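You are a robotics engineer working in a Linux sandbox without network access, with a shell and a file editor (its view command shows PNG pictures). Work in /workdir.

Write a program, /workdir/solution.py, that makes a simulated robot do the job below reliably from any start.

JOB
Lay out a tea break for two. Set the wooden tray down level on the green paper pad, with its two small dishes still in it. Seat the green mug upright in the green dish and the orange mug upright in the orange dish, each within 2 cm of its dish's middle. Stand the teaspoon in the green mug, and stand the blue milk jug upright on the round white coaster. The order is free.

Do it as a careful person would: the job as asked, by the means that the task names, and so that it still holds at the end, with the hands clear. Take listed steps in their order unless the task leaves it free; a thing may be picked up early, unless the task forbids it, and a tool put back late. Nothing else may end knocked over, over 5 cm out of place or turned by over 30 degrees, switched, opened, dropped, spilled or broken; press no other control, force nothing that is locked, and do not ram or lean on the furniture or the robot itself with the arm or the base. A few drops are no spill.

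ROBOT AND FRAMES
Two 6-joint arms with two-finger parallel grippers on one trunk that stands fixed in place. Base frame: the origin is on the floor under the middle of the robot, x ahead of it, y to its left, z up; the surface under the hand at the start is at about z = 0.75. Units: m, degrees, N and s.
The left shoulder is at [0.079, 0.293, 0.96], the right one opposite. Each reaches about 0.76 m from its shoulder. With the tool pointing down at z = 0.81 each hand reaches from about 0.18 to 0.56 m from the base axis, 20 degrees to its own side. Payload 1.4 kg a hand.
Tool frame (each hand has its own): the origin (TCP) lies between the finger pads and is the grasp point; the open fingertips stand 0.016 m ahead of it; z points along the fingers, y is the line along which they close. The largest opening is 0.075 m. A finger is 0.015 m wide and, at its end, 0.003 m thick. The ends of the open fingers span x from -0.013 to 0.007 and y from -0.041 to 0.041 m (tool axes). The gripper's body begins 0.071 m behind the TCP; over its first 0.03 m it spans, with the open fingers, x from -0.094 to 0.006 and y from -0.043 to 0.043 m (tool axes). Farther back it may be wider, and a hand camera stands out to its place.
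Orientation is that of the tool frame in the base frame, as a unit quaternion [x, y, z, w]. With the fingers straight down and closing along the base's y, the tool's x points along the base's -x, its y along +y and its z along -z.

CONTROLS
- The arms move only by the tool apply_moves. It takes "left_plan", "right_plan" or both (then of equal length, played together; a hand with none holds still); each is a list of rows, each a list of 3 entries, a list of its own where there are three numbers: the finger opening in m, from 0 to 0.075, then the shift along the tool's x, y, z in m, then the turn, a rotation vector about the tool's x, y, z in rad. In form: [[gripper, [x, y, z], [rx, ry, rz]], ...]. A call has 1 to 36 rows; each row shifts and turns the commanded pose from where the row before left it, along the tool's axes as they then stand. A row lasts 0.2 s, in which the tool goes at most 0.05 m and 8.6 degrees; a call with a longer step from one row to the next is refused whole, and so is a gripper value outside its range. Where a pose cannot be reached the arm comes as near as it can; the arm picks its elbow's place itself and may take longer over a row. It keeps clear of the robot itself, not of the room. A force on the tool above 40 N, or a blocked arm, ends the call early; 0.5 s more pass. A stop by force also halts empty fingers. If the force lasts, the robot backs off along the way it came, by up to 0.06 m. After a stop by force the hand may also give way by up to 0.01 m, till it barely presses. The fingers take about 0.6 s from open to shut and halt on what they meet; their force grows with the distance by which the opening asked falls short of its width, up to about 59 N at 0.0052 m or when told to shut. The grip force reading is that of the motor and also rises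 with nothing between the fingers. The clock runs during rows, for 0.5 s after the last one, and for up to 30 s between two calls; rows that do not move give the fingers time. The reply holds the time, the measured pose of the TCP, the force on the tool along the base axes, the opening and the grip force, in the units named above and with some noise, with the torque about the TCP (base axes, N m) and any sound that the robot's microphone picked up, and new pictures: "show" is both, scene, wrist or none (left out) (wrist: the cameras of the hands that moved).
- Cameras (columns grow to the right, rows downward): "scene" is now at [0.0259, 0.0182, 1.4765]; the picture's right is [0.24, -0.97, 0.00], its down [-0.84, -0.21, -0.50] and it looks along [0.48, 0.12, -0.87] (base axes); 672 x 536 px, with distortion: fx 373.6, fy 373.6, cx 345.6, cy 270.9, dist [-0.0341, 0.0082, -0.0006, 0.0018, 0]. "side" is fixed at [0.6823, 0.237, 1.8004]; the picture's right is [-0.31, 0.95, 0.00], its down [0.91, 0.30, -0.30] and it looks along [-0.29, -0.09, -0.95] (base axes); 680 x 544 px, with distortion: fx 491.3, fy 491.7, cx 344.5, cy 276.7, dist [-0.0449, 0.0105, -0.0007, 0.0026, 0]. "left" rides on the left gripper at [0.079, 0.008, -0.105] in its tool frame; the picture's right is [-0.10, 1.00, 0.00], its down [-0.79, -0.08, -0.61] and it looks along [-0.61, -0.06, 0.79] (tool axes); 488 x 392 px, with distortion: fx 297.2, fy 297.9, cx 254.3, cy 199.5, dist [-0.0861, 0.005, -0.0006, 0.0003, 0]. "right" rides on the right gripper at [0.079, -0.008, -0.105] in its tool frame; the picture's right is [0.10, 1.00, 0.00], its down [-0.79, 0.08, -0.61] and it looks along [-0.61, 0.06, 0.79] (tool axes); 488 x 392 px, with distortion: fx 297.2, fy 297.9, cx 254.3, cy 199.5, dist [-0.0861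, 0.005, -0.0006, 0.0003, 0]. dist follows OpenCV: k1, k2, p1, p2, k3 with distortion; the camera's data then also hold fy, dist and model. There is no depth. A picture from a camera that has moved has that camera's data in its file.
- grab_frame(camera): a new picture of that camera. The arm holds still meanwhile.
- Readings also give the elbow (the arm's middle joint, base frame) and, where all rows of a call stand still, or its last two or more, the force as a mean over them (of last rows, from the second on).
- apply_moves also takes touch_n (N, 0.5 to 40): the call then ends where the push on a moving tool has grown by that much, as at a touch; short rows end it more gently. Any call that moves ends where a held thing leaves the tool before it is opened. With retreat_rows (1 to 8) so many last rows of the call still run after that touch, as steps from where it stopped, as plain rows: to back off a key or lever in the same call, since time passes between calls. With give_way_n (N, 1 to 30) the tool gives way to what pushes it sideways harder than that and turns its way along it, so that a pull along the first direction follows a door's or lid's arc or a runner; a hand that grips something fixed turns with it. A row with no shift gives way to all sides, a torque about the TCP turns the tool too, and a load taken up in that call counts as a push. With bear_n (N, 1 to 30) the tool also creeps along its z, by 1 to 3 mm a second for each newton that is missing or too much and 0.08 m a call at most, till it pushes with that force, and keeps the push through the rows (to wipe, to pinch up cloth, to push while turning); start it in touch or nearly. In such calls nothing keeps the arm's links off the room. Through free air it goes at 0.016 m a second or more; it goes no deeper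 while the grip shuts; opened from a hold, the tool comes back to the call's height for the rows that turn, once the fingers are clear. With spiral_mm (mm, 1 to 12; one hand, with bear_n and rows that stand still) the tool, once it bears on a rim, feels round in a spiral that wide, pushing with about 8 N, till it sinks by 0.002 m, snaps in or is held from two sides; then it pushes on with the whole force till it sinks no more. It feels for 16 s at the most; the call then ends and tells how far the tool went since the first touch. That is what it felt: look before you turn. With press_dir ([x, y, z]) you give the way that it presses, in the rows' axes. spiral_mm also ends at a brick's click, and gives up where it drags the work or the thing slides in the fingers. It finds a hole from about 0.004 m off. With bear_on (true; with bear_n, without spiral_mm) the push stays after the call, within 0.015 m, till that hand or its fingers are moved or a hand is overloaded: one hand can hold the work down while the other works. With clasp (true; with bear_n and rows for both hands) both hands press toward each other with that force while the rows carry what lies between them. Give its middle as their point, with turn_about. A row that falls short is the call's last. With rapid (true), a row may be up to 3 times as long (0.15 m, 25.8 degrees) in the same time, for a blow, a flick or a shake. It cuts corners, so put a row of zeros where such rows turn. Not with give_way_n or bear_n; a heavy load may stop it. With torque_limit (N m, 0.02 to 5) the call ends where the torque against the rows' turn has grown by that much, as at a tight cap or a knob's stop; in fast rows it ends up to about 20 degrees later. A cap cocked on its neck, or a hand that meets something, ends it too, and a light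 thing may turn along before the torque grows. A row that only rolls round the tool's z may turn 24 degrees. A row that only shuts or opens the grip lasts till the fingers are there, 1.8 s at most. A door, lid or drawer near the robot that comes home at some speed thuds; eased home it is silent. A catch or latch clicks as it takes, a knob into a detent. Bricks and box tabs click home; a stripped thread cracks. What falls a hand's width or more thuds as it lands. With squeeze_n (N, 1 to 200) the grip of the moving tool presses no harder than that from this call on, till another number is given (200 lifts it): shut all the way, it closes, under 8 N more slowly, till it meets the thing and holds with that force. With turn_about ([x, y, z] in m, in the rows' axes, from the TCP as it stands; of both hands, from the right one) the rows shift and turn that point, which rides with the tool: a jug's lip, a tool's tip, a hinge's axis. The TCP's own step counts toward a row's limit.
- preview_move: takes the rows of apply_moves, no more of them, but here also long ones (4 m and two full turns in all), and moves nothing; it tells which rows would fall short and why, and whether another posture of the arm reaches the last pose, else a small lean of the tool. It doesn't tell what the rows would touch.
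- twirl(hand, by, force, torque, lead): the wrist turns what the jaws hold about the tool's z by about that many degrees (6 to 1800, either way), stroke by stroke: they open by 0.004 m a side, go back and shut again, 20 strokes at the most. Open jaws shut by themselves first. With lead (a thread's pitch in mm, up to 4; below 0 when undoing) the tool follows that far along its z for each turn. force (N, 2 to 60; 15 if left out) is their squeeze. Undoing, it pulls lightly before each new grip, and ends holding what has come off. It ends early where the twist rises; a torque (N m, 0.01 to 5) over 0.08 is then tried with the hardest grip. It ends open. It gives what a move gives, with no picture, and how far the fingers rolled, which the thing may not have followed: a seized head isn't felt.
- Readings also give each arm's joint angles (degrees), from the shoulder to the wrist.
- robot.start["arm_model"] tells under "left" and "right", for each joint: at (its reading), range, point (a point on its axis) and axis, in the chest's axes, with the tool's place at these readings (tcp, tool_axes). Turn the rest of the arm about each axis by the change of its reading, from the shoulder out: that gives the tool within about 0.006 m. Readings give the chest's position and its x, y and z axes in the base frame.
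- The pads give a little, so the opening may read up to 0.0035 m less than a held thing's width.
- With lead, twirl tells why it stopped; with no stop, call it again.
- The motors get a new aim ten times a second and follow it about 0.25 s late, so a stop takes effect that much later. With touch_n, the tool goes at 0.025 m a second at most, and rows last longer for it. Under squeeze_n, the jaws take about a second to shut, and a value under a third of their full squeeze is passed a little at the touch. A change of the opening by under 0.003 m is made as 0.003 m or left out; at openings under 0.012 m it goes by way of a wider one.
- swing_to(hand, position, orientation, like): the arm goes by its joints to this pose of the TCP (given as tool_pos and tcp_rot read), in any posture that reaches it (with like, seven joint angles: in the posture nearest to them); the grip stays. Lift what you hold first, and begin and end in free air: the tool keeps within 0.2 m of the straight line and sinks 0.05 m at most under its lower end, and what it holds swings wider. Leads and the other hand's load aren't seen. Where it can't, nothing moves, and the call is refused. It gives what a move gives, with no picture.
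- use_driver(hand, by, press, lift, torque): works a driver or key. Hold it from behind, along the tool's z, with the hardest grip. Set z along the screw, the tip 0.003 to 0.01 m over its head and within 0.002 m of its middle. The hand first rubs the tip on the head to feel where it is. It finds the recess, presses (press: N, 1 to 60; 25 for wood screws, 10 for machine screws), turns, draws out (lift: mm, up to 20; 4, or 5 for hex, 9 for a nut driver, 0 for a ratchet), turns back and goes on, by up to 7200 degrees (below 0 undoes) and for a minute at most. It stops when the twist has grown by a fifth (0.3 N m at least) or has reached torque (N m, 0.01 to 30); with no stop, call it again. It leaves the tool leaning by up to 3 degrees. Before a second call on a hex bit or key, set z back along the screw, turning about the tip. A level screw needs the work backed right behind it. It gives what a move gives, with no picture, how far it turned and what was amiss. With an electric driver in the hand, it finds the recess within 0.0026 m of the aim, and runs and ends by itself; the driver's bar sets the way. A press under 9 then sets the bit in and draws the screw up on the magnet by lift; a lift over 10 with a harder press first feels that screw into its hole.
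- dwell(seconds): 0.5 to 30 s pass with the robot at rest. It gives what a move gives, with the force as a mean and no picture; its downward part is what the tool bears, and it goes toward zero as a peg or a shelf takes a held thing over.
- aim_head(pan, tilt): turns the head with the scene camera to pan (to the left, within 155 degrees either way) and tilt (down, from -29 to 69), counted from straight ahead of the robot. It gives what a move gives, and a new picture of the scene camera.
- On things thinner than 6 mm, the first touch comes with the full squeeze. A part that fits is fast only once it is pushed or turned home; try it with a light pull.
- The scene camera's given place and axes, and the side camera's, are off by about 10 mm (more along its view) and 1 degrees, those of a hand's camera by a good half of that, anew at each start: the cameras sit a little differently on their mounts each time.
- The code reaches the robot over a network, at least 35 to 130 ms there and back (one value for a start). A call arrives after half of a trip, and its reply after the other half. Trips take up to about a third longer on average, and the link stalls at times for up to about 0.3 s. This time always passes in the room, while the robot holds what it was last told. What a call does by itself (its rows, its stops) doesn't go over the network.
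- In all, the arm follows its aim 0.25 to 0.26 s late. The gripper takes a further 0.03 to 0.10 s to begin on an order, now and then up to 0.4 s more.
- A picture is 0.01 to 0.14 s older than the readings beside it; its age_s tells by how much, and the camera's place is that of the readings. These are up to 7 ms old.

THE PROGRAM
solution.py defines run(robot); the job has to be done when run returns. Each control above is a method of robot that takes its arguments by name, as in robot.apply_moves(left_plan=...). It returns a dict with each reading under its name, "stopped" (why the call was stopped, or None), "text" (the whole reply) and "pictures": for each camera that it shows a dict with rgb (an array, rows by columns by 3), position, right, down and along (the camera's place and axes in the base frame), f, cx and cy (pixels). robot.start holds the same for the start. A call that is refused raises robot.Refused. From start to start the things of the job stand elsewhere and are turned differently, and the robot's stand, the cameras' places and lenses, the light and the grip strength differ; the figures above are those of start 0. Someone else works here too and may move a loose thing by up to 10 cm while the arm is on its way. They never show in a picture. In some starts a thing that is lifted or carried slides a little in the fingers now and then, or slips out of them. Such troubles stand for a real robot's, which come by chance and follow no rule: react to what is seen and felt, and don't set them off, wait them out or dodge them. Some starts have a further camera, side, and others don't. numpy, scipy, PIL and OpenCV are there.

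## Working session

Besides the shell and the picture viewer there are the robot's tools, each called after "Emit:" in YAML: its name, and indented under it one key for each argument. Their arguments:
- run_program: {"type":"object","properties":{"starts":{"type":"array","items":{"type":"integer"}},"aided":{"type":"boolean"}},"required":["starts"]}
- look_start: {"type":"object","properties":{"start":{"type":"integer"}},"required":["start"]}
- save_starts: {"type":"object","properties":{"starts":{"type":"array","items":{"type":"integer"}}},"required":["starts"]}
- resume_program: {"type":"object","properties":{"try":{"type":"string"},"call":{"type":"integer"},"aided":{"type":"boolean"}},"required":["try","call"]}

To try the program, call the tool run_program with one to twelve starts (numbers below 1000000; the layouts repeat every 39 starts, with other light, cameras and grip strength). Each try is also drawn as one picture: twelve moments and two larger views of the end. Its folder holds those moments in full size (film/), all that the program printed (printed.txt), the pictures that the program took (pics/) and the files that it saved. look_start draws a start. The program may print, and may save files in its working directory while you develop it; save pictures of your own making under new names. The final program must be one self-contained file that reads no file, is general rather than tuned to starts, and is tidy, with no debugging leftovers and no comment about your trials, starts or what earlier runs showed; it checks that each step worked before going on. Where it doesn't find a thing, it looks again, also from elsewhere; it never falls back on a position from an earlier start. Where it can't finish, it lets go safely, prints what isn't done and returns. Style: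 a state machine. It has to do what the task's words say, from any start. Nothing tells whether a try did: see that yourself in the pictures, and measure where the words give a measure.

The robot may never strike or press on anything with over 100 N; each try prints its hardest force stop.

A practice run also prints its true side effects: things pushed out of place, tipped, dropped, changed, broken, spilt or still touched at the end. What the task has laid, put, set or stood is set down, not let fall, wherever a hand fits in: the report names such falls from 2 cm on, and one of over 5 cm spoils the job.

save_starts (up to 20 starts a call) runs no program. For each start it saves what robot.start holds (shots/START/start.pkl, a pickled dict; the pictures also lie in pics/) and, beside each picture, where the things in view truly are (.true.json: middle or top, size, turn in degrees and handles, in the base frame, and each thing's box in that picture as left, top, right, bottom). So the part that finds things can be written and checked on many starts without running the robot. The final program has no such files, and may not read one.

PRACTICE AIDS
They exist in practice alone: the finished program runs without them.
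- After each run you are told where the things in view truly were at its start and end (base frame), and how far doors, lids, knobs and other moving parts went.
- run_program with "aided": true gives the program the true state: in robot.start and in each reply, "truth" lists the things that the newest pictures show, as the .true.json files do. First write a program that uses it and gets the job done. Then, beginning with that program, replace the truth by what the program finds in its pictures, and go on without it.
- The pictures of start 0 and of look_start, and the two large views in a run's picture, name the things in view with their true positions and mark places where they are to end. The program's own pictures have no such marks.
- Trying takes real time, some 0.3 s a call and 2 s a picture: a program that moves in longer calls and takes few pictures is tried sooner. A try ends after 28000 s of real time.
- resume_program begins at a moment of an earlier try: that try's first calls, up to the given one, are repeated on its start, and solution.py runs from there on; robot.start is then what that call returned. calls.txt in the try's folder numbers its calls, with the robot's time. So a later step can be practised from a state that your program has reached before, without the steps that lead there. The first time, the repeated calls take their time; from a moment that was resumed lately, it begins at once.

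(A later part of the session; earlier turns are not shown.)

```bash
cd /workdir; cat prog/d_planner.py
```

```text
# ---------------------------------------------------------------- planning

ROBOT_PLATE = (np.eye(4), [(0, *PLATE_HALF, 0.01, TABLE, PLATE_TOP + 0.005)])
PARKED = {side: joints_for(side, shift(0.25, 0.52 * sign, 1.02) @ pointing(45 * sign, 10))
          for side, sign in zip(SIDES, (1, -1))}
LOOKOUTS = [(side, shift(*ARM_BASE[side]) @ turn("z", swing * sign) @ shift(0.24, 0, 0.05) @ pointing(0))
            for swing in (0, 95, -40, 45) for side, sign in zip(SIDES, (1, -1))]
FULL_SQUEEZE = 200


@dataclass
class Grip:
    """How a kind of thing is taken."""
    opening: float   # of the fingers on the way in and out
    holding: tuple   # the openings that mean it is held
    lift: float      # how far it is raised at either end of its way
    squeeze: float = FULL_SQUEEZE


GRIPS = {"tray": Grip(0.03, (0.002, 0.016), 0.03), "green mug": Grip(0.04, (0.001, 0.016), 0.033),
         "orange mug": Grip(0.04, (0.001, 0.016), 0.033), "jug": Grip(OPEN, (0.045, 0.07), 0.025),
         "spoon": Grip(0.034, (0.0008, 0.012), 0.04, 25)}

SPOON_DROOP = 5          # allowed for in a spoon held by its end, which can only give way downwards
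SPOON_EDGEWISE = 0.004   # a narrower grip means that its stem has rolled over between the fingers
TIP_LEAD = 0.016         # how far the fingertips stand ahead of the tool's origin


@dataclass
class Plan:
    name: str
    side: str
    grasp: np.ndarray     # the tool in the thing's frame as the fingers shut
    hold: np.ndarray      # the same once the thing has settled between them
    origin: np.ndarray    # where the thing stood
    goal: np.ndarray      # where it is to end
    final: bool           # if not, the goal is a spot from which it is easier to take
    cost: float
    drags: bool = False   # the thing is not lifted, but drawn along the table
    detours: int = 0      # how often the goal has been chosen anew on the way


def cost_of(plan):
    return plan.cost if plan else np.inf


# Each of these gives a batch of grasps, the holds that they settle into, and their costs.

def tray_grasps():
    """Pinches of a long wall near its middle, and of a short wall, where the hand can tilt to reach farther."""
    wall, along, heading, tilt, lean = grid((0, 180), (-0.012, 0, 0.012), (-90, 90), np.arange(-10, 56, 5), (0, 2, 4))
    tips = turn("z", wall) @ shift(0.003 - TRAY_HALF[0], along, TRAY_FLOOR + 0.007)
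    hold = pointing(heading, tilt) @ shift(z=-TIP_LEAD)
    long_walls = tips @ turn("y", -lean) @ hold, tips @ hold, 0.25 * lean + 40 * abs(along) + (tilt / 45) ** 2
    wall, along, heading, tilt = grid((-1, 1), np.arange(-0.05, 0.021, 0.005), (0, 180), np.arange(20, 56, 5))
    tips = shift(along, wall * (TRAY_HALF[1] - 0.003), TRAY_FLOOR + 0.005 + 0.005 * np.sin(np.radians(tilt)))
    hold = turn("z", heading) @ tips @ pointing(0, tilt) @ shift(z=-TIP_LEAD)
    short_walls = hold, hold, 1.5 + ((along - 0.01) / 0.035) ** 2 + ((tilt - 40) / 30) ** 2
    return tuple(map(np.concatenate, zip(long_walls, short_walls)))


def mug_grasps():
    """Pinches of the rim, away from the handle. The most slanted ones serve a mug that lies on its side."""
    around, heading, tilt = grid(np.arange(45, 316, 15), (-90, 90), np.arange(-10, 71, 10))
    rim = turn("z", around) @ shift(MUG_RADIUS - 0.002, 0, MUG_HEIGHT - 0.012 + 0.006 * ramp(tilt, 50, 70))
    grasp = rim @ pointing(heading, tilt) @ shift(0.005)
    return grasp, grasp, (tilt / 30) ** 2 + 0.4 * (abs(wrap(around)) < 60)


def jug_grasps():
    """Grasps across the neck, between spout and handle."""
    off, end, tilt = grid(np.arange(-50, 51, 10), (0, 180), np.arange(20, 81, 5))
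    grasp = shift(z=0.085 + 0.008 * ramp(tilt, 60, 80)) @ pointing(end + off, tilt) @ shift(0.003, 0, 0.002)
    cost = 1.2 * (off / 50) ** 4 + ((tilt - 55) / 35) ** 2
    return grasp, grasp, cost


def spoon_grasps():
    """Fingertip pinches across the stem: square ones near its end, and any at its arch, which stands higher."""
    tilts = np.arange(-40, 51, 10)
    at_end = grid((-0.096, -0.086), (0, 180), 0, tilts, 0)
    at_arch = grid((-0.064, -0.05), (0, 180), np.arange(-60, 61, 15), tilts, (-20, -12, -6, 0, 6, 12, 20))
    along, heading, skew, tilt, lean = np.hstack([at_end, at_arch])
    tips = transform(pointing(0, tilt, lean), [(x, y, 0) for x in (0.0054, -0.008) for y in (-0.006, 0.006)])
    seat = shift(along, 0, 0.001 - tips[..., 2].min(1))
    hold = pointing(heading, tilt, lean) @ shift(z=-TIP_LEAD)
    cost = (skew / 22) ** 2 + (lean / 8) ** 2 + 0.6 * (tilt / 45) ** 2
    cost += 0.2 * (along == -0.096) + 0.8 * (along == -0.05)
    droop = -SPOON_DROOP * (along < -0.08)
    return seat @ turn("z", skew) @ hold, seat @ turn("y", droop) @ hold, cost


def spoon_presses():
    """The shut fingertips set on the bowl or on the end of the stem. Rolled on its side, the hand reaches farther."""
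    along, heading, tilt, roll = grid((0, SPOON_END + 0.012), np.arange(0, 360, 10), (40, 45, 50, 55),
                                      (-75, -50, 0, 50, 75))
    attitude = pointing(heading, tilt) @ turn("z", roll)
    corners = transform(attitude, [(x, y, TIP_LEAD) for x in (0.0054, -0.008) for y in (-0.003, 0.003)])
    lowest = corners[np.arange(len(corners)), corners[..., 2].argmin(1)]
    x, y, _ = ((lowest + corners.mean(1)) / 2).T
    press = shift(along - x, -y, 0.004 - lowest[:, 2]) @ attitude
    return press, press, 1.0 * (along != 0) + (tilt / 50) ** 2 + 0.5 * (roll / 75) ** 2


GRASPS = {"tray": tray_grasps(), "green mug": mug_grasps(), "orange mug": mug_grasps(), "jug": jug_grasps(),
          "spoon": spoon_grasps()}


def sound_grasps(name):
    """The grasps that will do for a thing's final move; the spoon only goes into the mug if it is held by its end."""
    fingertips = GRASPS[name][1] @ shift(z=TIP_LEAD)
    return [values[(fingertips[:, 0, 3] < -0.08) | (name != "spoon")] for values in GRASPS[name]]


def nearest_solid(points, radii, obstacles):
    """The least distance from each set of balls to the obstacles."""
    least = np.full(points.shape[:-2], 1.0)
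    for pose, solids in obstacles:
        x, y, z = np.moveaxis((points - pose[:3, 3]) @ pose[:3, :3], -1, 0)
        for middle, half_x, half_y, rounding, bottom, top in solids:
            dx, dy = abs(x - middle) - half_x, abs(y) - half_y
            flat = np.hypot(np.maximum(dx, 0), np.maximum(dy, 0)) + np.minimum(np.maximum(dx, dy), 0) - rounding
            tall = np.maximum(z - top, bottom - z)
            gap = np.hypot(np.maximum(flat, 0), np.maximum(tall, 0)) + np.minimum(np.maximum(flat, tall), 0)
            least = np.minimum(least, (gap - radii).min(-1))
    return least


def above_table(points, radii):
    return (points[..., 2] - radii).min(-1) - TABLE


def placed_balls(*sets):
    points = np.concatenate([transform(pose, balls[:, :3]) for pose, balls in sets], -2)
    return points, np.concatenate([balls[:, 3] for _, balls in sets])


def standoff(side, tool, back=0.075, up=0.03):
    """The reachable pose nearest to one behind and above a grasp."""
    return tool_pose(side, within_limits(joints_for(side, shift(z=up) @ tool @ shift(z=-back))))


def line(side, start, end, by_joints=False):
    """Joint angles along a straight way of the tool, or of the joints."""
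    first, last = (within_limits(joints_for(side, pose)) for pose in (start, end))
    count = 2 + int(max(distance(start, end) / 0.015, abs(last - first).max() / 4))
    if by_joints:
        return np.linspace(first, last, count)
    step = step_between(start, end)
    return within_limits(joints_for(side, np.array([start @ nudge(step * t) for t in np.linspace(0, 1, count)])))


def high_ways(side, start, end):
    """The direct way, then ways that go up, across and down, ever higher."""
    top = max(start[2, 3], end[2, 3])
    raised = [[at_height(pose, top + rise) for pose in (start, end)] for rise in (0, 0.02, 0.04, 0.07, 0.1, 0.14, 0.2)]
    for (first, last), by_joints in product([(start, end), *raised], (False, True)):
        yield np.vstack([line(side, start, first), line(side, first, last, by_joints), line(side, last, end)])


def level_ways(side, start, end, height):
    """Tool poses at one height between two poses, straight and bowed to all sides, each with how far it is bowed."""
    bows = (0, -0.05, 0.05, -0.11, 0.11)
    for by_joints in (False, True):
        straight = tool_pose(side, line(side, at_height(start, height), at_height(end, height), by_joints))
        bulge = np.sin(np.linspace(0, np.pi, len(straight)))
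        for x, y in product(bows, bows):
            yield at_height(shift(x * bulge, y * bulge) @ straight, height), np.hypot(x, y)


class Planner:
    """Picks the hand, the grasp and the goal that cost least, and finds ways that keep clear of things."""

    def __init__(self, scene, ignored=()):
        self.scene, self.ignored = scene, ignored
        self.failed = []   # plans that came to nothing

    def dislike(self, name, grasps):
        """A cost for grasps that are like those that failed."""
        marks = [(0, 0, TIP_LEAD), (0, 0, -0.03), (0.03, 0, 0)]
        apart = (transform(grasps, marks) - transform(plan.grasp, marks) for plan in self.failed if plan.name == name)
        return sum(np.exp(-np.linalg.norm(offsets, axis=2).mean(1) / 0.015) for offsets in apart)

    def obstacles(self, *without):
        names = [name for name in self.scene.known() if name not in without + self.ignored]
        return [(self.scene.pose(name), SHAPES[name].solids) for name in names] + [ROBOT_PLATE]

    def clearance(self, side, joints, gap, target=None, carried=False):
        """The room round the arm. The fingers may touch the target, and so may the rest of the arm if it is carried."""
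        links = link_poses(side, joints)
        moving = with_contents(target) if carried else ()
        points, radii = placed_balls((links[-1], PALM_BALLS), *[(links[i], balls) for i, balls in LINK_BALLS.items()])
        room = np.minimum(nearest_solid(points, radii, self.obstacles(*moving)), above_table(points, radii))
        points, radii = placed_balls((links[-1], finger_balls(gap)))
        if target in VESSELS:
            room = np.minimum(room, above_table(points, radii))
        beside = self.obstacles(target, *moving, "pad", "coaster") if target else self.obstacles()
        return np.minimum(room, nearest_solid(points, radii, beside))

    def thing_clearance(self, name, poses, *without):
        return nearest_solid(*placed_balls((poses, SKINS[name])), self.obstacles(*with_contents(name), *without))

    def station_cost(self, side, name, tools, carried):
        """How awkward it is to take or leave a thing with these tool poses; infinite if it cannot be done."""
        grip, flat = GRIPS[name], tools.reshape(-1, 4, 4)
        joints = joints_for(side, flat)
        room = np.minimum(joint_room(joints), joint_room(joints_for(side, shift(z=grip.lift) @ flat)) + 3)
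        cost = np.full(len(flat), np.inf)
        usable = np.flatnonzero(room > 0)
        for part in np.array_split(usable, 1 + len(usable) // 2000):
            behind = joints_for(side, standoff(side, flat[part], 0.05, 0.01))
            clear = np.minimum(self.clearance(side, joints[part], grip.opening, name, carried),
                               self.clearance(side, behind, grip.opening, name, carried))
            cost[part] = np.where(clear > 0.002, 2 * np.exp(-room[part] / 10) + 4 * np.exp(-clear / 0.01), np.inf)
        return cost.reshape(tools.shape[:-2])

    def goals(self, name):
        """The poses in which a thing may end, and what each costs."""
        if name in DISHES:
            return self.mug_goals(name)
        return {"tray": self.tray_goals, "jug": self.jug_goals, "spoon": self.spoon_goals}[name]()

    def tray_goals(self):
        quarter, skew, along = grid((0, 90, 180, 270), (-20, -10, 0, 10, 20), (-0.03, -0.015, 0, 0.015, 0.03))
        goals = levelled(self.scene.pose("pad"), TABLE + PAD_HEIGHT) @ shift(0, along) @ turn("z", quarter + skew)
        swing = wrap(yaw_of(goals) - yaw_of(self.scene.pose("tray")))
        cost = (swing / 50) ** 2 + (skew / 12) ** 2 + (along / 0.018) ** 2 + 0.5 * (skew != 0)
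        return goals, cost + self.crowding("tray", goals, "pad")

    def mug_goals(self, name):
        """In the dish, with the handle away from the other dish."""
        dish = self.scene.pose(DISHES[name])
        goals = levelled(dish, dish[2, 3] + DISH_SEAT) @ turn("z", np.arange(0, 360, 10)) @ shift(-0.003)
        cost = self.crowding(name, goals, "pad", *with_contents("tray"), *DISHES)
        for other in set(DISHES.values()) & set(self.scene.known()) - {DISHES[name]}:
            handle_gap = distance(goals @ shift(0.07, 0, -DISH_SEAT), self.scene.pose(other)) - MUG_RADIUS
            cost += 4 * np.exp(-(handle_gap - 0.01) / 0.015)
        return goals, cost

    def jug_goals(self):
        """In the coaster's middle, or a little nearer to the robot."""
        off, towards, yaw = grid((0, 0.006, 0.012, 0.018), (150, 180, 210), np.arange(0, 360, 6))
        middle = shift(*self.scene.pose("coaster")[:2, 3], TABLE + COASTER_HEIGHT)
        goals = middle @ turn("z", towards) @ shift(off) @ turn("z", yaw)
        return goals, (off / 0.01) ** 2 + self.crowding("jug", goals, "coaster")

    def spoon_goals(self):
        """Upright or nearly so, with the tip just above the mug's floor."""
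        towards, lean, roll = grid(np.arange(0, 360, 30), (0, 9, 18), np.arange(0, 360, 15))
        once = (lean > 0) | (towards == 0)
        towards, lean, roll = towards[once], lean[once], roll[once]
        tip = turn("z", towards) @ shift(-0.018 * np.tan(np.radians(lean)), 0, MUG_FLOOR + 0.006)
        goals = shift(*self.scene.pose("green mug")[:3, 3]) @ tip @ turn("y", lean) @ turn("z", roll) @ SPOON_UPRIGHT
        return goals, (lean / 18) ** 2

    def crowding(self, name, poses, *without):
        clear = self.thing_clearance(name, poses, *without)
        return np.where(clear > 0, 3 * np.exp(-np.maximum(clear, 0) / 0.008), np.inf)

    def finishing_costs(self, side, name, holds, goals, goal_costs):
        """For each hold, the best of the goals and its cost."""
        usable = np.flatnonzero(np.isfinite(goal_costs))
        if not len(usable) or not len(holds):
            return np.zeros(len(holds), int), np.full(len(holds), np.inf)
        costs = self.station_cost(side, name, goals[usable] @ holds[:, None], True) + goal_costs[usable]
        return usable[costs.argmin(1)], costs.min(1)

    def low_way_cost(self, side, name, hold, goal):
        """How tight the straight way is for a thing that is kept just above the table."""
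        start = self.scene.pose(name)
        step = step_between(start, goal)
        poses = shift(z=GRIPS[name].lift) @ np.array([start @ nudge(step * t) for t in np.linspace(0.15, 0.9, 6)])
        clear = min(self.clearance(side, within_limits(joints_for(side, poses @ hold)), 0.01, name, True).min(),
                    self.thing_clearance(name, poses, "pad").min())
        return min(4 * np.exp(-clear / 0.015), 8.0)

    def best_plan(self, name, goals, goal_costs, choices, final):
        grasps, holds, costs = choices
        best, origin = None, self.scene.pose(name)
        for side in SIDES:
            taking = costs + self.dislike(name, grasps) + self.station_cost(side, name, origin @ grasps, False)
            short = [i for i in np.argsort(taking)[:90] if np.isfinite(taking[i])]
            goal, leaving = self.finishing_costs(side, name, holds[short], goals, goal_costs)
            total = taking[short] + leaving
            if name == "tray":
                total += [self.low_way_cost(side, name, holds[i], goals[j]) for i, j in zip(short, goal)]
            if short and total.min() < cost_of(best):
                i = total.argmin()
                best = Plan(name, side, grasps[short[i]], holds[short[i]], origin, goals[goal[i]], final, total[i])
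        return best

    def free_spots(self, name):
        """Poses on the bare table near a thing, and the cost of getting there."""
        x, y, yaw = grid(np.arange(0.32, 0.63, 0.06), np.arange(-0.56, 0.57, 0.07), np.arange(0, 360, 30))
        spots = shift(x, y, TABLE) @ turn("z", yaw)
        spots = spots[distance(spots, self.scene.pose(name)) < 0.4]
        spots = spots[(self.thing_clearance(name, spots) > 0.03) & self.scene.is_bare(spots, 0.07)]
        return spots, 3 * distance(spots, self.scene.pose(name))

    def handy_spots(self, name):
        """Free spots, with the cost of finishing the thing's move from each."""
        spots, away = self.free_spots(name)
        grasps, holds, costs = sound_grasps(name)
        onward = np.full(len(spots), np.inf)
        for side in SIDES:
            total = costs + self.finishing_costs(side, name, holds, *self.goals(name))[1]
            short = [i for i in np.argsort(total)[:12] if np.isfinite(total[i])]
            if short and len(spots):
                taking = self.station_cost(side, name, spots[:, None] @ grasps[short], True)
                onward = np.minimum(onward, (taking + total[short]).min(1))
        onward += away
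        best = np.argsort(onward)[:150]
        return spots[best], onward[best]

    def drag_plan(self):
        """A plan that draws the spoon nearer, along a free stretch of table."""
        length, heading = grid((0.07, 0.12), np.radians(np.arange(120, 241, 15)))
        x, y = np.multiply.outer([length * np.cos(heading), length * np.sin(heading)], (0.25, 0.5, 0.75, 1))
        ways = shift(x, y) @ self.scene.pose("spoon")
        costs = self.crowding("spoon", ways).max(1) + (length < 0.1)
        plan = self.best_plan("spoon", ways[:, -1], costs, spoon_presses(), False)
        return plan and replace(plan, drags=True)

    def plan(self, name):
        """The best way to move a thing to its goal, by way of a free spot if the direct way is poor."""
        direct = self.best_plan(name, *self.goals(name), sound_grasps(name), True)
        if name == "tray":
            return self.make_room(direct) or direct
        if cost_of(direct) < 4.5:
            return direct
        staged = self.best_plan(name, *self.handy_spots(name), GRASPS[name], False)
        best = staged if cost_of(staged) + 1.5 < cost_of(direct) else direct
        if name == "spoon" and cost_of(best) > 8:
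            return self.drag_plan() or best
        return best

    def new_goal(self, plan, final):
        """The plan for a thing in the hand: to its goal if that is asked for and in reach, else to a free spot."""
        hold = np.linalg.inv(self.scene.in_hand(plan.name))
        goals, costs = self.goals(plan.name) if final else self.free_spots(plan.name)
        (best,), (cost,) = self.finishing_costs(plan.side, plan.name, hold[None], goals, costs)
        if np.isfinite(cost):
            return replace(plan, goal=goals[best], final=final, detours=plan.detours + 1)
        return self.new_goal(plan, False) if final else replace(plan, goal=plan.origin, final=False)

    def make_room(self, direct):
        """A plan that sets a thing aside if it stands in the tray's way."""
        for names in [(name,) for name in GRIPS if name != "tray"] + [tuple(DISHES)]:
            if cost_of(direct) < 3.5 or not set(names) <= set(self.scene.known()):
                continue
            without = Planner(self.scene, names)
            if cost_of(without.best_plan("tray", *without.tray_goals(), GRASPS["tray"], True)) + 3 < cost_of(direct):
                spots, costs = self.free_spots(names[0])
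                lane = np.minimum(*(distance(spots, self.scene.pose(end)) for end in ("tray", "pad")))
                plan = self.best_plan(names[0], spots, np.where(lane > 0.3, costs, np.inf), GRASPS[names[0]], False)
                if plan:
                    return plan
        return None

    def room(self, side, joints, gap, carried):
        """The room round the arm and what it carries."""
        clear = self.clearance(side, joints, gap, carried, bool(carried))
        if not carried:
            return clear
        poses = tool_pose(side, joints) @ self.scene.in_hand(carried)
        floor = above_table(*placed_balls((poses, SKINS[carried])))
        return np.minimum(clear, np.minimum(floor, self.thing_clearance(carried, poses)))

    def rises_needed(self, side, tools, gap, name, wanted):
        """How far each tool pose must be raised for a carried thing to pass over what is there."""
        rises = np.arange(0, 0.17, 0.0075)
        raised = shift(z=rises[:, None]) @ tools
        room = self.room(side, within_limits(joints_for(side, raised)), gap, name)
        room[-1] = np.inf
        # Aiming at twice the room, less half of it in height, also lifts the thing where it passes close by another.
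        return np.maximum(*(rises[np.argmax(room > wanted(raised, most), 0)] + 0.015 - most for most in (0.015, 0.03)))

    def low_ways(self, side, start, end, gap, name, wanted):
        """Ways that keep a vessel just above what is below it, so that a slip does little harm; the best first."""
        bottom, ways = min(start[2, 3], end[2, 3]), []
        for tools, bow in level_ways(side, start, end, bottom):
            along = np.r_[0, np.cumsum(distance(tools[1:], tools[:-1]))]
            too_long = ways and along[-1] > ways[0][0]
            if too_long or bow and self.scene.table_margin(tools[1:-1]).min(initial=1) < 0.06:
                continue
            need = self.rises_needed(side, tools, gap, name, wanted)
            need[[0, -1]] = start[2, 3] - bottom, end[2, 3] - bottom
            height = (need - 0.6 * abs(along[:, None] - along)).max(1)
            tools = shift(z=height) @ tools
            joints = joints_for(side, tools)
            if joint_room(joints[1:-1]).min(initial=0) >= min(0, joint_room(joints[[0, -1]]).min()):
                way = np.vstack([line(side, start, tools[0]), within_limits(joints), line(side, tools[-1], end)])
                ways.append((np.diff(along) @ (1 + (height[1:] / 0.04) ** 2), way))
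                ways.sort(key=lambda entry: entry[0])
        return [way for _, way in ways]

    def route(self, side, start, end, gap, carried=None):
        """Joint angles from one tool pose to another: the first way that is clear, or else the clearest."""
        at_ends = self.room(side, within_limits(joints_for(side, np.array([start, end]))), gap, carried).min()

        def wanted(tools, most=0.014 if carried else 0.035):
            """The room asked for, which is less near the ends if those are tight themselves."""
            return np.minimum(at_ends - 0.003 + 0.3 * np.minimum(distance(tools, start), distance(tools, end)), most)

        low = self.low_ways(side, start, end, gap, carried, wanted) if carried in VESSELS else []
        best, best_margin = None, -np.inf
        for way in chain(low, high_ways(side, start, end)):
            if abs(np.diff(way, axis=0)).max() < 12:
                margin = (self.room(side, way, gap, carried) - wanted(tool_pose(side, way))).min()
                if margin >= 0:
                    return way
                if margin > best_margin:
                    best, best_margin = way, margin
        return best
```

```bash
cd /workdir; cat prog/e_arm.py prog/f_job.py
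```

```text
# ---------------------------------------------------------------- moving an arm

STIFFNESS = np.array([80.0, 80.0, 90.0, 15.0, 16.0, 18.0])   # N m per radian
FRICTION = np.array([0.2, 0.6, 0.35, 0.35, 0.3, 0.25])      # degrees by which a moving joint stays behind
FAST, STEADY, SLOW, GENTLE = (0.04, 7.0), (0.022, 5.0), (0.011, 2.5), (0.005, 1.5)   # shift and turn per row
RESTING_ROWS = 3   # at the end of a move: a picture only agrees with the readings once the hand is still


class Stopped(Exception):
    """A move was cut short by a push on the hand, or by the loss of what it held."""


def friction_lead(joints):
    """By how much each joint's command must run ahead along a way."""
    def next_lead(lead, step):
        return np.clip(lead + 4 * step, -FRICTION, FRICTION)

    return np.array(list(accumulate(np.diff(joints, axis=0), next_lead, initial=np.zeros(6))))


def eased(side, joints, pace):
    """A tool pose for each row of a move along a way, easing in and out."""
    poses = tool_pose(side, joints)
    steps = np.array([step_between(a, b) for a, b in zip(poses, poses[1:])])
    rows = np.r_[0, np.cumsum(np.max([np.linalg.norm(steps[:, :3], axis=1) / pace[0],
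                                      np.degrees(np.linalg.norm(steps[:, 3:], axis=1)) / pace[1],
                                      abs(np.diff(joints, axis=0)).max(1) / 9], axis=0) + 1e-6)]
    count = int(rows[-1]) + (3 if rows[-1] > 2 else 1)
    speed = np.minimum(np.minimum(np.arange(1, count + 1), np.arange(count, 0, -1)) / 3, 1)
    times = np.cumsum(np.r_[speed, np.zeros(RESTING_ROWS)]) / speed.sum() * rows[-1]
    return tool_pose(side, np.transpose([np.interp(times, rows, angle) for angle in joints.T]))


class Arm:
    """Moves one arm through true poses, allowing for its reading errors, its sag and its friction."""

    def __init__(self, robot, scene, side):
        self.robot, self.scene, self.side = robot, scene, side
        self.aim = scene.reading(side)
        self.opening = OPEN
        self.load = None          # weight and its centre in the tool frame
        self.trim = np.zeros(6)   # joint angles added to make up for what the arm fell short by

    @property
    def pose(self):
        return self.scene.pose(self.side)

    @property
    def gap(self):
        return self.scene.gap[self.side]

    def sag(self, joints):
        if self.load is None:
            return np.zeros(6)
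        weight, centre = self.load
        force = -weight * tool_pose(self.side, joints)[2, :3]
        return np.degrees(jacobian(self.side, joints).T @ np.r_[force, np.cross(centre, force)] / STIFFNESS)

    def send(self, aims, **options):
        for first in range(0, len(aims), 36):
            poses = [self.aim, *aims[first:first + 36]]
            steps = map(step_between, poses, poses[1:])
            rows = [[self.opening, step[:3].tolist(), step[3:].tolist()] for step in steps]
            reply = self.robot.apply_moves(**{self.side + "_plan": rows}, **options)
            self.scene.read(reply)
            self.aim = poses[-1]
            if reply["stopped"]:
                self.aim, self.trim = self.scene.reading(self.side), np.zeros(6)
                raise Stopped(reply["stopped"])

    def follow(self, way, pace):
        """Goes along joint angles that stand for true poses."""
        joints = self.scene.joint_readings(self.side, tool_pose(self.side, way))
        joints = joints + friction_lead(joints) - [self.sag(row) for row in joints] + self.trim
        fade = np.linspace(1, 0, len(joints))[:, None] ** 2
        joints += fade * (joints_for(self.side, self.aim) - joints[0])
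        self.send(eased(self.side, np.clip(joints, JOINT_MIN - (1, 1, 3, 0.5, 0.5, 0.5), JOINT_MAX + 0.5), pace))

    def go(self, target, pace=SLOW):
        self.follow(line(self.side, self.pose, target), pace)

    def make_up_for(self, target):
        """Adds what the arm now falls short of a pose by to its coming moves."""
        short = self.scene.joint_readings(self.side, target) - self.scene.joints[self.side]
        self.trim = np.clip(self.trim + 0.8 * short, -5, 5)

    def settle(self, target, tolerance=0.002, tries=3):
        for _ in range(tries):
            if distance(self.pose, target) < tolerance:
                break
            self.make_up_for(target)
            self.go(target)

    def relax(self):
        """Stops pulling or pushing: the command comes to where the tool is."""
        self.load, self.trim = None, np.zeros(6)
        self.go(self.pose)

    def set_fingers(self, opening, squeeze=FULL_SQUEEZE, rows=3):
        self.opening = opening
        self.send([self.aim] * rows, squeeze_n=squeeze)


# ---------------------------------------------------------------- the job

TRIES_PER_THING, MOST_SEARCHES, MOST_DETOURS, MOST_STOPS = 14, 2, 3, 20
HEAD_TILT = 55


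class TeaBreak:
    """The state machine. Each state is a method that returns the next one, or None at the end.

    begin -> survey -> choose -> approach -> grasp -> lift -> carry -> set_down -> let_go -> survey ... -> finish
    A thing that is not seen leads to search, a failed check to back_off, and a stopped move to recover.
    A spoon that no hand can take where it lies goes from approach to drag.
    """

    def __init__(self, robot):
        self.robot = robot
        self.scene = Scene(robot.start)
        self.planner = Planner(self.scene)
        self.arms = {side: Arm(robot, self.scene, side) for side in SIDES}
        self.pan = robot.start["head pan, tilt"][0]
        self.plan, self.seen_from_hand = None, False
        self.tries, self.vain_searches, self.stops = Counter(), Counter(), 0
        self.hindrance = {}   # what keeps a thing from its place

    # ---- helpers

    @property
    def arm(self):
        return self.arms[self.plan.side]

    @property
    def into_mug(self):
        return self.plan.name == "spoon" and self.plan.final

    def look(self, camera, wanted=()):
        return self.scene.observe(self.robot.grab_frame(camera=camera)["pictures"][camera], camera, wanted)

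    def look_ahead(self, pan):
        reply = self.robot.aim_head(pan=pan, tilt=HEAD_TILT)
        self.scene.read(reply)
        return self.scene.observe(reply["pictures"]["scene"], "scene", SHAPES)

    def travel(self, arm, target, pace=FAST, carried=None):
        arm.trim = np.zeros(6)
        arm.follow(self.planner.route(arm.side, arm.pose, target, arm.gap if carried else arm.opening, carried), pace)

    def park(self):
        for arm in self.arms.values():
            parked = tool_pose(arm.side, PARKED[arm.side])
            if distance(arm.pose, parked) > 0.04:
                self.travel(arm, parked)

    def in_place(self, name):
        if {name, SUPPORTS[name]} & self.scene.missing:
            return False
        if name == "spoon":
            return self.scene.spoon_in_mug()
        pose = self.scene.pose(name)
        x, y = (np.linalg.inv(self.scene.pose(SUPPORTS[name])) @ pose)[:2, 3]
        if name == "tray":
            return abs(x) < 0.025 and abs(y) < 0.045 and tilt_of(pose) < 4
        return np.hypot(x, y) < (0.013 if name in DISHES else 0.024) and tilt_of(pose) < 7

    def is_held(self):
        least, most = GRIPS[self.plan.name].holding
        return least < self.arm.gap < most

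    def has_rolled(self):
        return self.plan.name == "spoon" and self.arm.gap < SPOON_EDGEWISE

    def has_slid(self):
        return distance(np.linalg.inv(self.scene.in_hand(self.plan.name)), self.plan.hold) > 0.011

    def grasp_pose(self):
        return self.scene.pose(self.plan.name) @ self.plan.grasp

    def still_fits(self, planned):
        """Looks from the hand, and tells whether the thing stands as the plan assumed."""
        name, side = self.plan.name, self.plan.side
        self.seen_from_hand |= name in self.look(side, [name])
        step = step_between(planned, self.scene.pose(name))
        unmoved = np.linalg.norm(step[:3]) < 0.04 and np.degrees(abs(step[3:])).max() < 15
        return name not in self.scene.missing and unmoved and joint_room(joints_for(side, self.grasp_pose())) > -3

    def follow_support(self, camera):
        """Looks, and keeps the goal with what the thing is to stand on. Tells whether that was still in its place."""
        support = SUPPORTS[self.plan.name]
        before = self.scene.pose(support)
        self.look(camera, [support] if self.plan.final else [])
        moved = (self.scene.pose(support) - before)[:2, 3] * self.plan.final
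        self.plan.goal = shift(*moved) @ self.plan.goal
        return np.hypot(*moved) < 0.03

    def release_pose(self, height=0.0):
        return shift(z=height) @ self.plan.goal @ np.linalg.inv(self.scene.in_hand(self.plan.name))

    def line_up(self, height, tolerance):
        """Brings the held thing to a height above its goal. Tells whether the goal stayed in its place meanwhile."""
        for _ in range(3):
            target = self.release_pose(height)
            self.arm.go(target)
            if not self.follow_support(self.plan.side):
                return False
            self.arm.make_up_for(target)
            if distance(self.arm.pose, self.release_pose(height)) < tolerance:
                break
        return True

    # ---- states

    def begin(self):
        """A first look, past the arms. It only serves to move them aside; all things are then sought anew."""
        self.look("scene", SHAPES)
        self.scene.missing = set(SHAPES)
        return self.survey

    def survey(self):
        """Looks the table over with the arms out of the way."""
        self.park()
        self.look_ahead(self.pan)
        return self.choose

    def choose(self):
        """Plans the move of the first thing that is not in its place."""
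        for name in SUPPORTS:
            if self.in_place(name):
                continue
            lost = self.scene.missing & {name, SUPPORTS[name]}
            if self.tries[name] >= TRIES_PER_THING:
                self.hindrance[name] = "it did not come to rest there"
            elif any(self.vain_searches[thing] >= MOST_SEARCHES for thing in lost):
                self.hindrance[name] = "not found: " + ", ".join(sorted(lost))
            elif lost or self.scene.missing - set(self.vain_searches):
                return self.search
            else:
                self.plan = self.planner.plan(name)
                if self.plan:
                    self.tries[name] += 1
                    return self.approach
                self.hindrance[name] = "no hand can take it there"
        return self.finish

    def search(self):
        """Looks for missing things with the other cameras and from other places."""
        if "side" in self.robot.start["pictures"]:
            self.look("side", self.scene.missing)
        for side, lookout in LOOKOUTS:
            if self.scene.missing:
                self.travel(self.arms[side], lookout)
                self.look(side, self.scene.missing)
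            if self.scene.missing:
                self.look_ahead(self.pan + (25 if side == "left" else -25))
        self.vain_searches.update(self.scene.missing)
        self.scene.unsteady |= self.scene.missing & set(VESSELS)
        self.park()
        return self.choose

    def approach(self):
        """Brings the hand near in two stages and looks after each, since the thing may have been moved."""
        arm, planned = self.arm, self.scene.pose(self.plan.name)
        arm.opening, self.seen_from_hand = GRIPS[self.plan.name].opening, False
        self.travel(arm, standoff(arm.side, self.grasp_pose()))
        if not self.still_fits(planned):
            return self.back_off
        for _ in range(3):
            near = standoff(arm.side, self.grasp_pose(), 0.035, 0.005)
            arm.go(near)
            arm.make_up_for(near)
            if not self.still_fits(planned):
                return self.back_off
            off = distance(arm.pose, standoff(arm.side, self.grasp_pose(), 0.035, 0.005))
            if off < 0.004:
                break
        if not self.seen_from_hand or off > 0.015:
            return self.back_off
        return self.drag if self.plan.drags else self.grasp

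    def drag(self):
        """Presses the shut fingertips on the spoon, and draws it along the table."""
        arm, start = self.arm, self.grasp_pose()
        arm.set_fingers(0, GRIPS["spoon"].squeeze)
        arm.go(shift(z=0.015) @ start)
        arm.settle(shift(z=0.015) @ start)
        for pose in (start, self.plan.goal @ self.plan.grasp):
            arm.go(shift(z=-0.015) @ pose, GENTLE)
        arm.relax()
        arm.go(shift(z=0.04) @ arm.pose)
        return self.survey

    def grasp(self):
        """Slides the fingers over the thing, and shuts them once they are seen to be in place."""
        plan, arm, planned = self.plan, self.arm, self.scene.pose(self.plan.name)
        for _ in range(3):
            target = self.grasp_pose()
            arm.go(target)
            if not self.still_fits(planned) or distance(arm.pose, target) > 0.015:
                return self.back_off
            if distance(arm.pose, self.grasp_pose()) < 0.003:
                break
            arm.make_up_for(target)
        if plan.name == "spoon":
            arm.go(shift(z=-0.012) @ arm.pose, GENTLE)
        arm.set_fingers(0, GRIPS[plan.name].squeeze, rows=8)
        if not self.is_held():
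            return self.back_off
        plan.origin = self.scene.pose(plan.name)
        self.scene.attach(plan.name, arm.side, np.linalg.inv(plan.hold))
        return self.lift

    def lift(self):
        """Raises the thing a little, and puts it back if it does not stay fast between the fingers."""
        plan, arm = self.plan, self.arm
        arm.load, arm.trim = (SHAPES[plan.name].weight, self.scene.centre_in_hand(plan.name)), np.zeros(6)
        raised = shift(z=GRIPS[plan.name].lift) @ arm.pose
        arm.go(raised)
        arm.settle(raised, 0.006)
        self.look(arm.side)
        if not self.is_held():
            return self.recover
        if self.has_slid() and tilt_of(plan.origin) < 4:
            self.plan = replace(plan, goal=plan.origin, final=False)
            return self.set_down
        return self.carry

    def carry(self):
        """Takes the thing to above its goal, and checks the grip and the goal there."""
        plan, arm = self.plan, self.arm
        if plan.final and self.has_rolled():
            plan = self.plan = self.planner.new_goal(plan, False)
        height = MUG_HEIGHT + 0.015 if self.into_mug else GRIPS[plan.name].lift
        self.travel(arm, self.release_pose(height), SLOW if plan.name == "tray" else STEADY, plan.name)
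        arm.make_up_for(self.release_pose(height))
        unmoved = all([self.follow_support(camera) for camera in ("scene", arm.side)])
        if not self.is_held():
            return self.recover
        in_reach = joint_room(joints_for(arm.side, self.release_pose())) > -4
        if not plan.final or unmoved and in_reach and not self.has_rolled() and self.line_up(height, 0.008):
            return self.set_down
        self.plan = self.planner.new_goal(plan, plan.detours < MOST_DETOURS)
        return self.carry

    def set_down(self):
        """Lines the thing up just above its goal, then lowers it until it stands."""
        arm = self.arm
        if not self.line_up(0.012, 0.003):
            self.plan = self.planner.new_goal(self.plan, self.plan.detours < MOST_DETOURS)
            return self.carry
        for depth in (0.0,) if self.into_mug else (0.004, 0.011):
            arm.go(self.release_pose(-depth), GENTLE)
            if (arm.pose - self.release_pose())[2, 3] < 0.002:
                break
        return self.let_go

    def let_go(self):
        plan, arm, scene = self.plan, self.arm, self.scene
        arm.relax()
        if self.into_mug:
            scene.lose("spoon")
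        else:
            scene.detach(plan.name, plan.goal[2, 3])
        arm.set_fingers(min(arm.gap + 0.02, OPEN))
        arm.go(standoff(arm.side, arm.pose, 0.07, 0.02))
        self.look(arm.side)
        return self.survey

    def back_off(self):
        """Draws the empty hand clear, to start again from a new look."""
        arm = self.arm
        self.planner.failed.append(self.plan)
        arm.relax()
        arm.set_fingers(GRIPS[self.plan.name].opening)
        arm.go(standoff(arm.side, arm.pose, 0.04, 0.04))
        return self.survey

    def recover(self):
        """After a stop: carries on with what is still held, or looks for what has slipped out."""
        self.stops += 1
        if self.plan is None or self.stops > MOST_STOPS + 2:
            return self.survey if self.stops <= MOST_STOPS else self.finish
        if self.scene.held(self.plan.name):
            if self.is_held():
                return self.carry if self.stops <= MOST_STOPS else self.let_go
            self.scene.lose(self.plan.name)
        return self.back_off

    def finish(self):
        for name, support in SUPPORTS.items():
            if not self.in_place(name):
                why = self.hindrance.get(name, "the arms were stopped too often")
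                print(f"Not done: the {name} is not in its place at the {support} ({why}).")


def run(robot):
    job = TeaBreak(robot)
    state = job.begin
    while state:
        try:
            state = state()
        except (Stopped, robot.Refused):
            state = job.recover
```

```bash
cd /workdir; cat tools/testplan.py; echo ------; cat tools/testroute.py; echo -----; cat tools/testfirst.py; echo ----; cat tools/common.py; echo ----; cat src/devlog.py; ls runs
```

```text
from dev import *
S=load('abd')
class Fake:
    def __init__(s,W):
        s.W=W; s.parent={k:None for k in W}; s.parent['green dish']=s.parent['orange dish']='tray'
    def is_bare(s,p,r): return np.full(len(p),True)
    def known(s): return list(s.W)
    def pose(s,n): return s.W[n]
    def move(s,n,T):
        for k in s.W:
            if s.parent[k]==n: s.W[k]=T@np.linalg.inv(s.W[n])@s.W[k]
        s.W[n]=T
def ang(T):
    return 'tilt%3.0f lean%3.0f'%(180-S.tilt_of(T),np.degrees(np.arcsin(T[2,1])))
for n in (map(int,sys.argv[1:]) if sys.argv[1:] else range(39)):
    sc=Fake(true_poses(S,truth(n))); P=S.Planner(sc); out=[]; t0=time.time()
    for name in ('tray','green mug','orange mug','jug','spoon'):
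        for k in range(3):
            p=P.plan(name)
            if p is None: out.append(name+' NONE'); break
            a=sc.pose(p.name)@p.grasp; b=p.goal@p.hold
            out.append('%s%s %s %.1f %d/%d>%d'%(p.name[:3],'' if p.final else '~' if p.drags else '*',p.side[0],p.cost,round(180-S.tilt_of(a)),round(np.degrees(np.arcsin(a[2,1]))),round(180-S.tilt_of(b))))
            if name=='tray': out[-1]+=' @%s'%np.round((p.grasp@S.shift(z=.016))[:2,3]*1000).astype(int)
            sc.move(p.name,p.goal)
            if p.final: break
    print(n,' | '.join(out),'%.0fs'%(time.time()-t0),flush=True)
------
from dev import *
S=load('abd')
exec(open('tools/testplan.py').read().split("def ang")[0].split("S=load('abd')")[1])
Fake.table_margin=lambda s,p: p[:,0,3]-.15
Fake.in_hand=lambda s,n: s.hand
ns=list(map(int,sys.argv[1:])); ims=[]
px=lambda X: np.c_[(.6-X[:,1])*400,(.85-X[:,0])*400].astype(int)
for n in ns:
    sc=Fake(true_poses(S,truth(n))); P=S.Planner(sc); out=[]; im=np.full((300,480,3),255,np.uint8)
    for name in ('tray','green mug','orange mug','jug'):
        for k in range(3):
            p=P.plan(name)
            if p is None: break
            if p.name!='tray':
                sc.hand=np.linalg.inv(p.hold); up=S.shift(z=S.GRIPS[p.name].lift); t0=time.time()
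                way=P.route(p.side,up@sc.pose(p.name)@p.hold,up@p.goal@p.hold,.007,p.name); dt=time.time()-t0
                T=S.tool_pose(p.side,way)@sc.hand; h=T[:,2,3]-.75; ds=S.distance(T[1:],T[:-1])
                out.append('%s len%d mean%d max%d tilt%d room%d %.1fs'%(p.name[:3],ds.sum()*1000,ds@h[1:]/ds.sum()*1000,h.max()*1000,S.tilt_of(T).max(),P.room(p.side,way,.007,p.name).min()*1000,dt))
                for q,z in zip(px(T[:,:3,3]),h): cv2.circle(im,tuple(q),2,cv2.applyColorMap(np.uint8([[np.clip((z-.02)/.08,0,1)*255]]),cv2.COLORMAP_JET)[0,0].tolist(),-1)
                cv2.circle(im,tuple(px(p.origin[None,:3,3])[0]),15,{'g':(0,160,0),'o':(0,140,255),'j':(255,0,0)}[p.name[0]],1)
            sc.move(p.name,p.goal)
            if p.final: break
    for k,T in sc.W.items():
        for _,ps in S.SHAPES[k].parts:
            for q in ps: cv2.polylines(im,[cv2.convexHull(px(S.transform(T,q)))],True,(90,90,90))
    ims.append(im); print(n,' | '.join(out),flush=True)
mont(ims,'out/m1.png',4,1,ns)
-----
# replays the first survey of earlier runs from scratch and compares with truth
from show import *
for run in sys.argv[1:]:
    LK=looks(run); L=LK[1]; sc=scene_of(LK[0]['before']); sc.observe(pic_of(LK[0]),'scene',S.SHAPES); sc.missing=set(S.SHAPES)
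    b=L['before']; sc.read({**{s+'_tool_pos':b['base'][s+' joints'][:3,3] for s in S.SIDES},**{s+'_tcp_rot':S.Rotation.from_matrix(b['base'][s+' joints'][:3,:3]).as_quat() for s in S.SIDES},**{s+'_finger_gap':b['gap'][s] for s in S.SIDES}})
    shown=sc.observe(pic_of(L),'scene',S.SHAPES); W=true_poses(S,truth(int(run.split('start')[1])%39)); E=errs(S,sc,W); med=np.median([e[:2] for e in E.values()],0)
    bad=['MISS '+k for k in S.SHAPES if k not in shown]+['%s %s'%(k,np.round(E[k]-[*med,0,0])) for k in shown if np.hypot(*(E[k][:2]-med))>9 or abs(E[k][3])>15]
    if bad: print(run,*bad,flush=True)
----
import sys,pickle,json,glob,os
sys.path[:0]=['/workdir/tools','/workdir/src']
import numpy as np,cv2
from kin import *
from mont import mont
from summ import truth
np.set_printoptions(precision=4,suppress=True,linewidth=200)
def proj(pic,P):
    Rc=np.array([pic['right'],pic['down'],pic['along']]); X=(np.asarray(P)-pic['position'])@Rc.T
    z=np.maximum(X[:,2],1e-3);x=X[:,0]/z;y=X[:,1]/z;k1,k2,p1,p2,_=pic['dist'];r2=np.minimum(x*x+y*y,2.5);s=1+k1*r2+k2*r2*r2
    return np.c_[pic['f']*(x*s+2*p1*x*y+p2*(r2+2*x*x))+pic['cx'],pic['fy']*(y*s+p1*(r2+2*y*y)+2*p2*x*y)+pic['cy']]
def outline(t):
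    c=np.array(t['centre']);s=t['size'];R=Rz(t['yaw']*D);z0,z1=t['foot_top_z'];a=np.linspace(0,2*np.pi,60)
    circ=lambda r,z,dx=0:np.c_[dx+r*np.cos(a),r*np.sin(a),0*a]@R.T+[c[0],c[1],z]
    def rect(z):
        C=np.array([[1,1],[1,-1],[-1,-1],[-1,1],[1,1]])*np.array(s[:2])/2
        P=np.vstack([np.linspace(C[i],C[i+1],15) for i in range(4)])
        return np.c_[P,0*P[:,0]]@R.T+[c[0],c[1],z]
    n=t['name']
    if n=='mug': return [circ(.039,z1,-.019),circ(.036,z0,-.019)]
    if n=='milk jug': return [circ(.034,z1,-.02),circ(.028,z0,-.02)]
    if 'dish' in n or 'coaster' in n: return [circ(s[0]/2,z1)]
    if 'pad' in n: return [rect(z1)]
    return [rect(z0),rect(z1)]
def overlay(pic,T,sc=1):
    im=cv2.resize(pic['rgb'][...,::-1],None,fx=sc,fy=sc,interpolation=cv2.INTER_CUBIC)
    for t in T:
        for P in outline(t):
            if ((P-pic['position'])@pic['along']).min()<.03: continue
            cv2.polylines(im,[np.round(((proj(pic,P)+.5)*sc-.5)*16).astype(np.int32)],False,(255,0,255),1,cv2.LINE_AA,4)
    return im
def unproj(pic,uv):
    K=np.array([[pic['f'],0,pic['cx']],[0,pic['fy'],pic['cy']],[0,0,1]])
    n=cv2.undistortPoints(np.array(uv,float).reshape(-1,1,2),K,np.array(pic['dist'])).reshape(-1,2)
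    return np.c_[n,np.ones(len(n))]@np.array([pic['right'],pic['down'],pic['along']])
def nominal(side,pic):
    s=1 if side=='left' else -1
    p=dict(pic); p['position']=np.array([.0795,.0075*s,-.105]); a=np.array([-.609,-.0595*s,.791]);a/=np.linalg.norm(a)
    r=np.array([-.0975*s,.9952,0]); r-=a*(a@r); r/=np.linalg.norm(r); p['along']=a;p['right']=r;p['down']=np.cross(a,r); return p
----


# ---- development harness
import pickle,traceback,copy,time,sys
LOG=[]; JOB=[]; NOTES=open('notes.txt','w'); TRUTH=[[]]; NOW=[0]; PREV={}
def say(*a): print(*a,file=NOTES,flush=True)
def true_poses(T,prev):
    out={}
    for keys,nm,off,dy in ((('green mug','orange mug'),'mug',.0187,0),(('green dish','orange dish'),'dish',0,90),(('jug',),'jug',.0185,0),(('pad',),'pad',0,0),(('tray',),'tray',0,90),(('coaster',),'coaster',0,0),(('spoon',),'teaspoon',-.048,0)):
        for t in T:
            if nm in t['name']:
                P=shift(*t['centre'][:2],t['foot_top_z'][0])@turn('z',t['yaw']+dy)@shift(-off)
                if nm=='teaspoon':
                    if t['centre'][1]>.8: continue
                    CEN[0]=np.array(t['centre'])
                ks=[k for k in keys if k in prev]
                if ks: out[min(ks,key=lambda k:distance(prev[k],P))]=(P,t.get('tilt',0))
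    return out
class Spy:
    def __init__(s,r): s._r=r; s.start=r.start; s.Refused=r.Refused; LOG.append(dict(call='start',reply=r.start))
    def __getattr__(s,name):
        def f(**k):
            try: r=getattr(s._r,name)(**k)
            except s.Refused as e: say('   REFUSED',e); raise
            LOG.append(dict(call=name,args=k,reply={a:b for a,b in r.items() if a!='pictures'}))
            NOW[0]=r.get('t',NOW[0])
            if r.get('truth'): TRUTH[0]=r['truth']
            if r.get('stopped'): say('   STOPPED',len(LOG)-1,r['stopped'][:70])
            for key in r:
                if 'out of reach' in key: say('   ',len(LOG)-1,key,str(r[key])[:80])
            return r
        return f
LOOKS=[]; OFF=[np.zeros(3)]; CEN=[0]; WAS=[None]
_obs=Scene.observe
def observe(s,picture,camera,wanted=()):
    before=copy.deepcopy(s.__dict__); wanted=list(wanted); t0=time.time(); shown=_obs(s,picture,camera,wanted)
    pic=dict(picture); pic['rgb']=cv2.imencode('.png',picture['rgb'])[1]
    LOOKS.append(dict(call=len(LOG)-1,before=before,after=copy.deepcopy(s.__dict__),picture=pic,camera=camera,wanted=wanted,truth=TRUTH[0]))
    W=true_poses(TRUTH[0],{k:s.pose(k) for k in s.known()}); job=JOB[0]; out=[]
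    focus=[job.plan.name,SUPPORTS[job.plan.name]] if job.plan else []
    E=[(s.pose(k)-P)[:3,3]*(1,1,0) for k,(P,_) in W.items() if k not in s.missing and k!='spoon']; med=np.median(E,0) if len(E)>2 else OFF[0]; OFF[0]=med
    for k,(P,tilt) in W.items():
        T=s.pose(k); e=((T-P)[:3,3]-med)*1000;
        if k=='spoon': e=((T@shift(-.048,0,.007))[:3,3]-CEN[0]-med)*1000
        pass; dy=wrap(yaw_of(T)-yaw_of(P))
        if k in('tray','pad'): dy=(dy+90)%180-90
        if 'dish' in k or k=='coaster': dy=0
        if k in focus[:1] or k in focus and s.held(focus[0]) or (np.abs(e).max()>15 or abs(dy)>15) and not (k=="spoon" and s.spoon_in_mug()): out.append('%s%s(%d %d %d y%d t%d/%d)'%(k[:1]+k.split()[-1][:1] if ' ' in k else k[:2],'' if k in shown else '?',*np.round(e),round(dy),round(tilt_of(T)),round(tilt)))
    say('  L%d%s'%(len(LOOKS)-1,camera[:2]),*out,'MISSING %s'%sorted(s.missing) if s.missing!=WAS[0] else ''); WAS[0]=set(s.missing)
    return shown
Scene.observe=observe
def wrapstate(n):
    f=getattr(TeaBreak,n)
    def g(s):
        x=''
        if s.plan and n not in('survey','choose','search','finish'):
            a=s.arm; x='%s%s %s %s gap%.1f'%(s.plan.name,'' if s.plan.final else '*',a.side[0],np.round(a.pose[:3,3]*1000).astype(int),a.gap*1000)
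            if n=='approach': x+=' cost%.1f tilt%d'%(s.plan.cost,180-tilt_of(s.grasp_pose()))
            if n in('grasp','lift','back_off'): x+=' off%s'%np.round(step_between(s.grasp_pose(),a.pose)*[1e3,1e3,1e3,57,57,57]).astype(int)
            if n=='let_go': x+=' off%s'%np.round((s.scene.pose(s.plan.name)-s.plan.goal)[:3,3]*1000).astype(int)
        if n!='choose': say('%s c%d t%d'%(n,len(LOG)-1,NOW[0]),x)
        return f(s)
    setattr(TeaBreak,n,g)
for n in 'begin survey choose search approach drag grasp lift carry set_down let_go back_off recover finish'.split(): wrapstate(n)
_init=TeaBreak.__init__
def init(s,r): _init(s,r); JOB.append(s)
TeaBreak.__init__=init
_run=run
def run(robot):
    try: _run(Spy(robot))
    except Exception: traceback.print_exc(file=sys.stdout)
    finally:
        pickle.dump(LOG,open('log.pkl','wb')); pickle.dump(LOOKS,open('looks.pkl','wb'))
        if JOB: print('tries',dict(JOB[0].tries),'stops',JOB[0].stops,'t',NOW[0])
003_start0
004_start13
004_start27
005_start13
005_start27
006_start13
007_start10
007_start14
007_start3
008_start0
008_start10
008_start21
009_start1
009_start10
009_start2
009_start21
010_start12
010_start15
010_start16
010_start21
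010_start38
011_start15
011_start21
011_start3
011_start4
011_start5
011_start6
012_start21
013_start11
013_start15
013_start17
013_start7
013_start8
013_start9
014_start11
014_start18
014_start19
014_start20
014_start22
014_start23
014_start24
014_start25
015_start26
015_start28
015_start29
015_start30
015_start31
015_start32
015_start33
015_start34
015_start35
015_start36
015_start37
016_start0
016_start3
016_start30
016_start36
016_start6
016_start9
017_start10
017_start14
017_start16
017_start27
017_start38
020_start40
020_start41
020_start42
020_start43
020_start47
020_start55
020_start60
020_start66
020_start69
020_start73
020_start75
020_start77
021_start69
```

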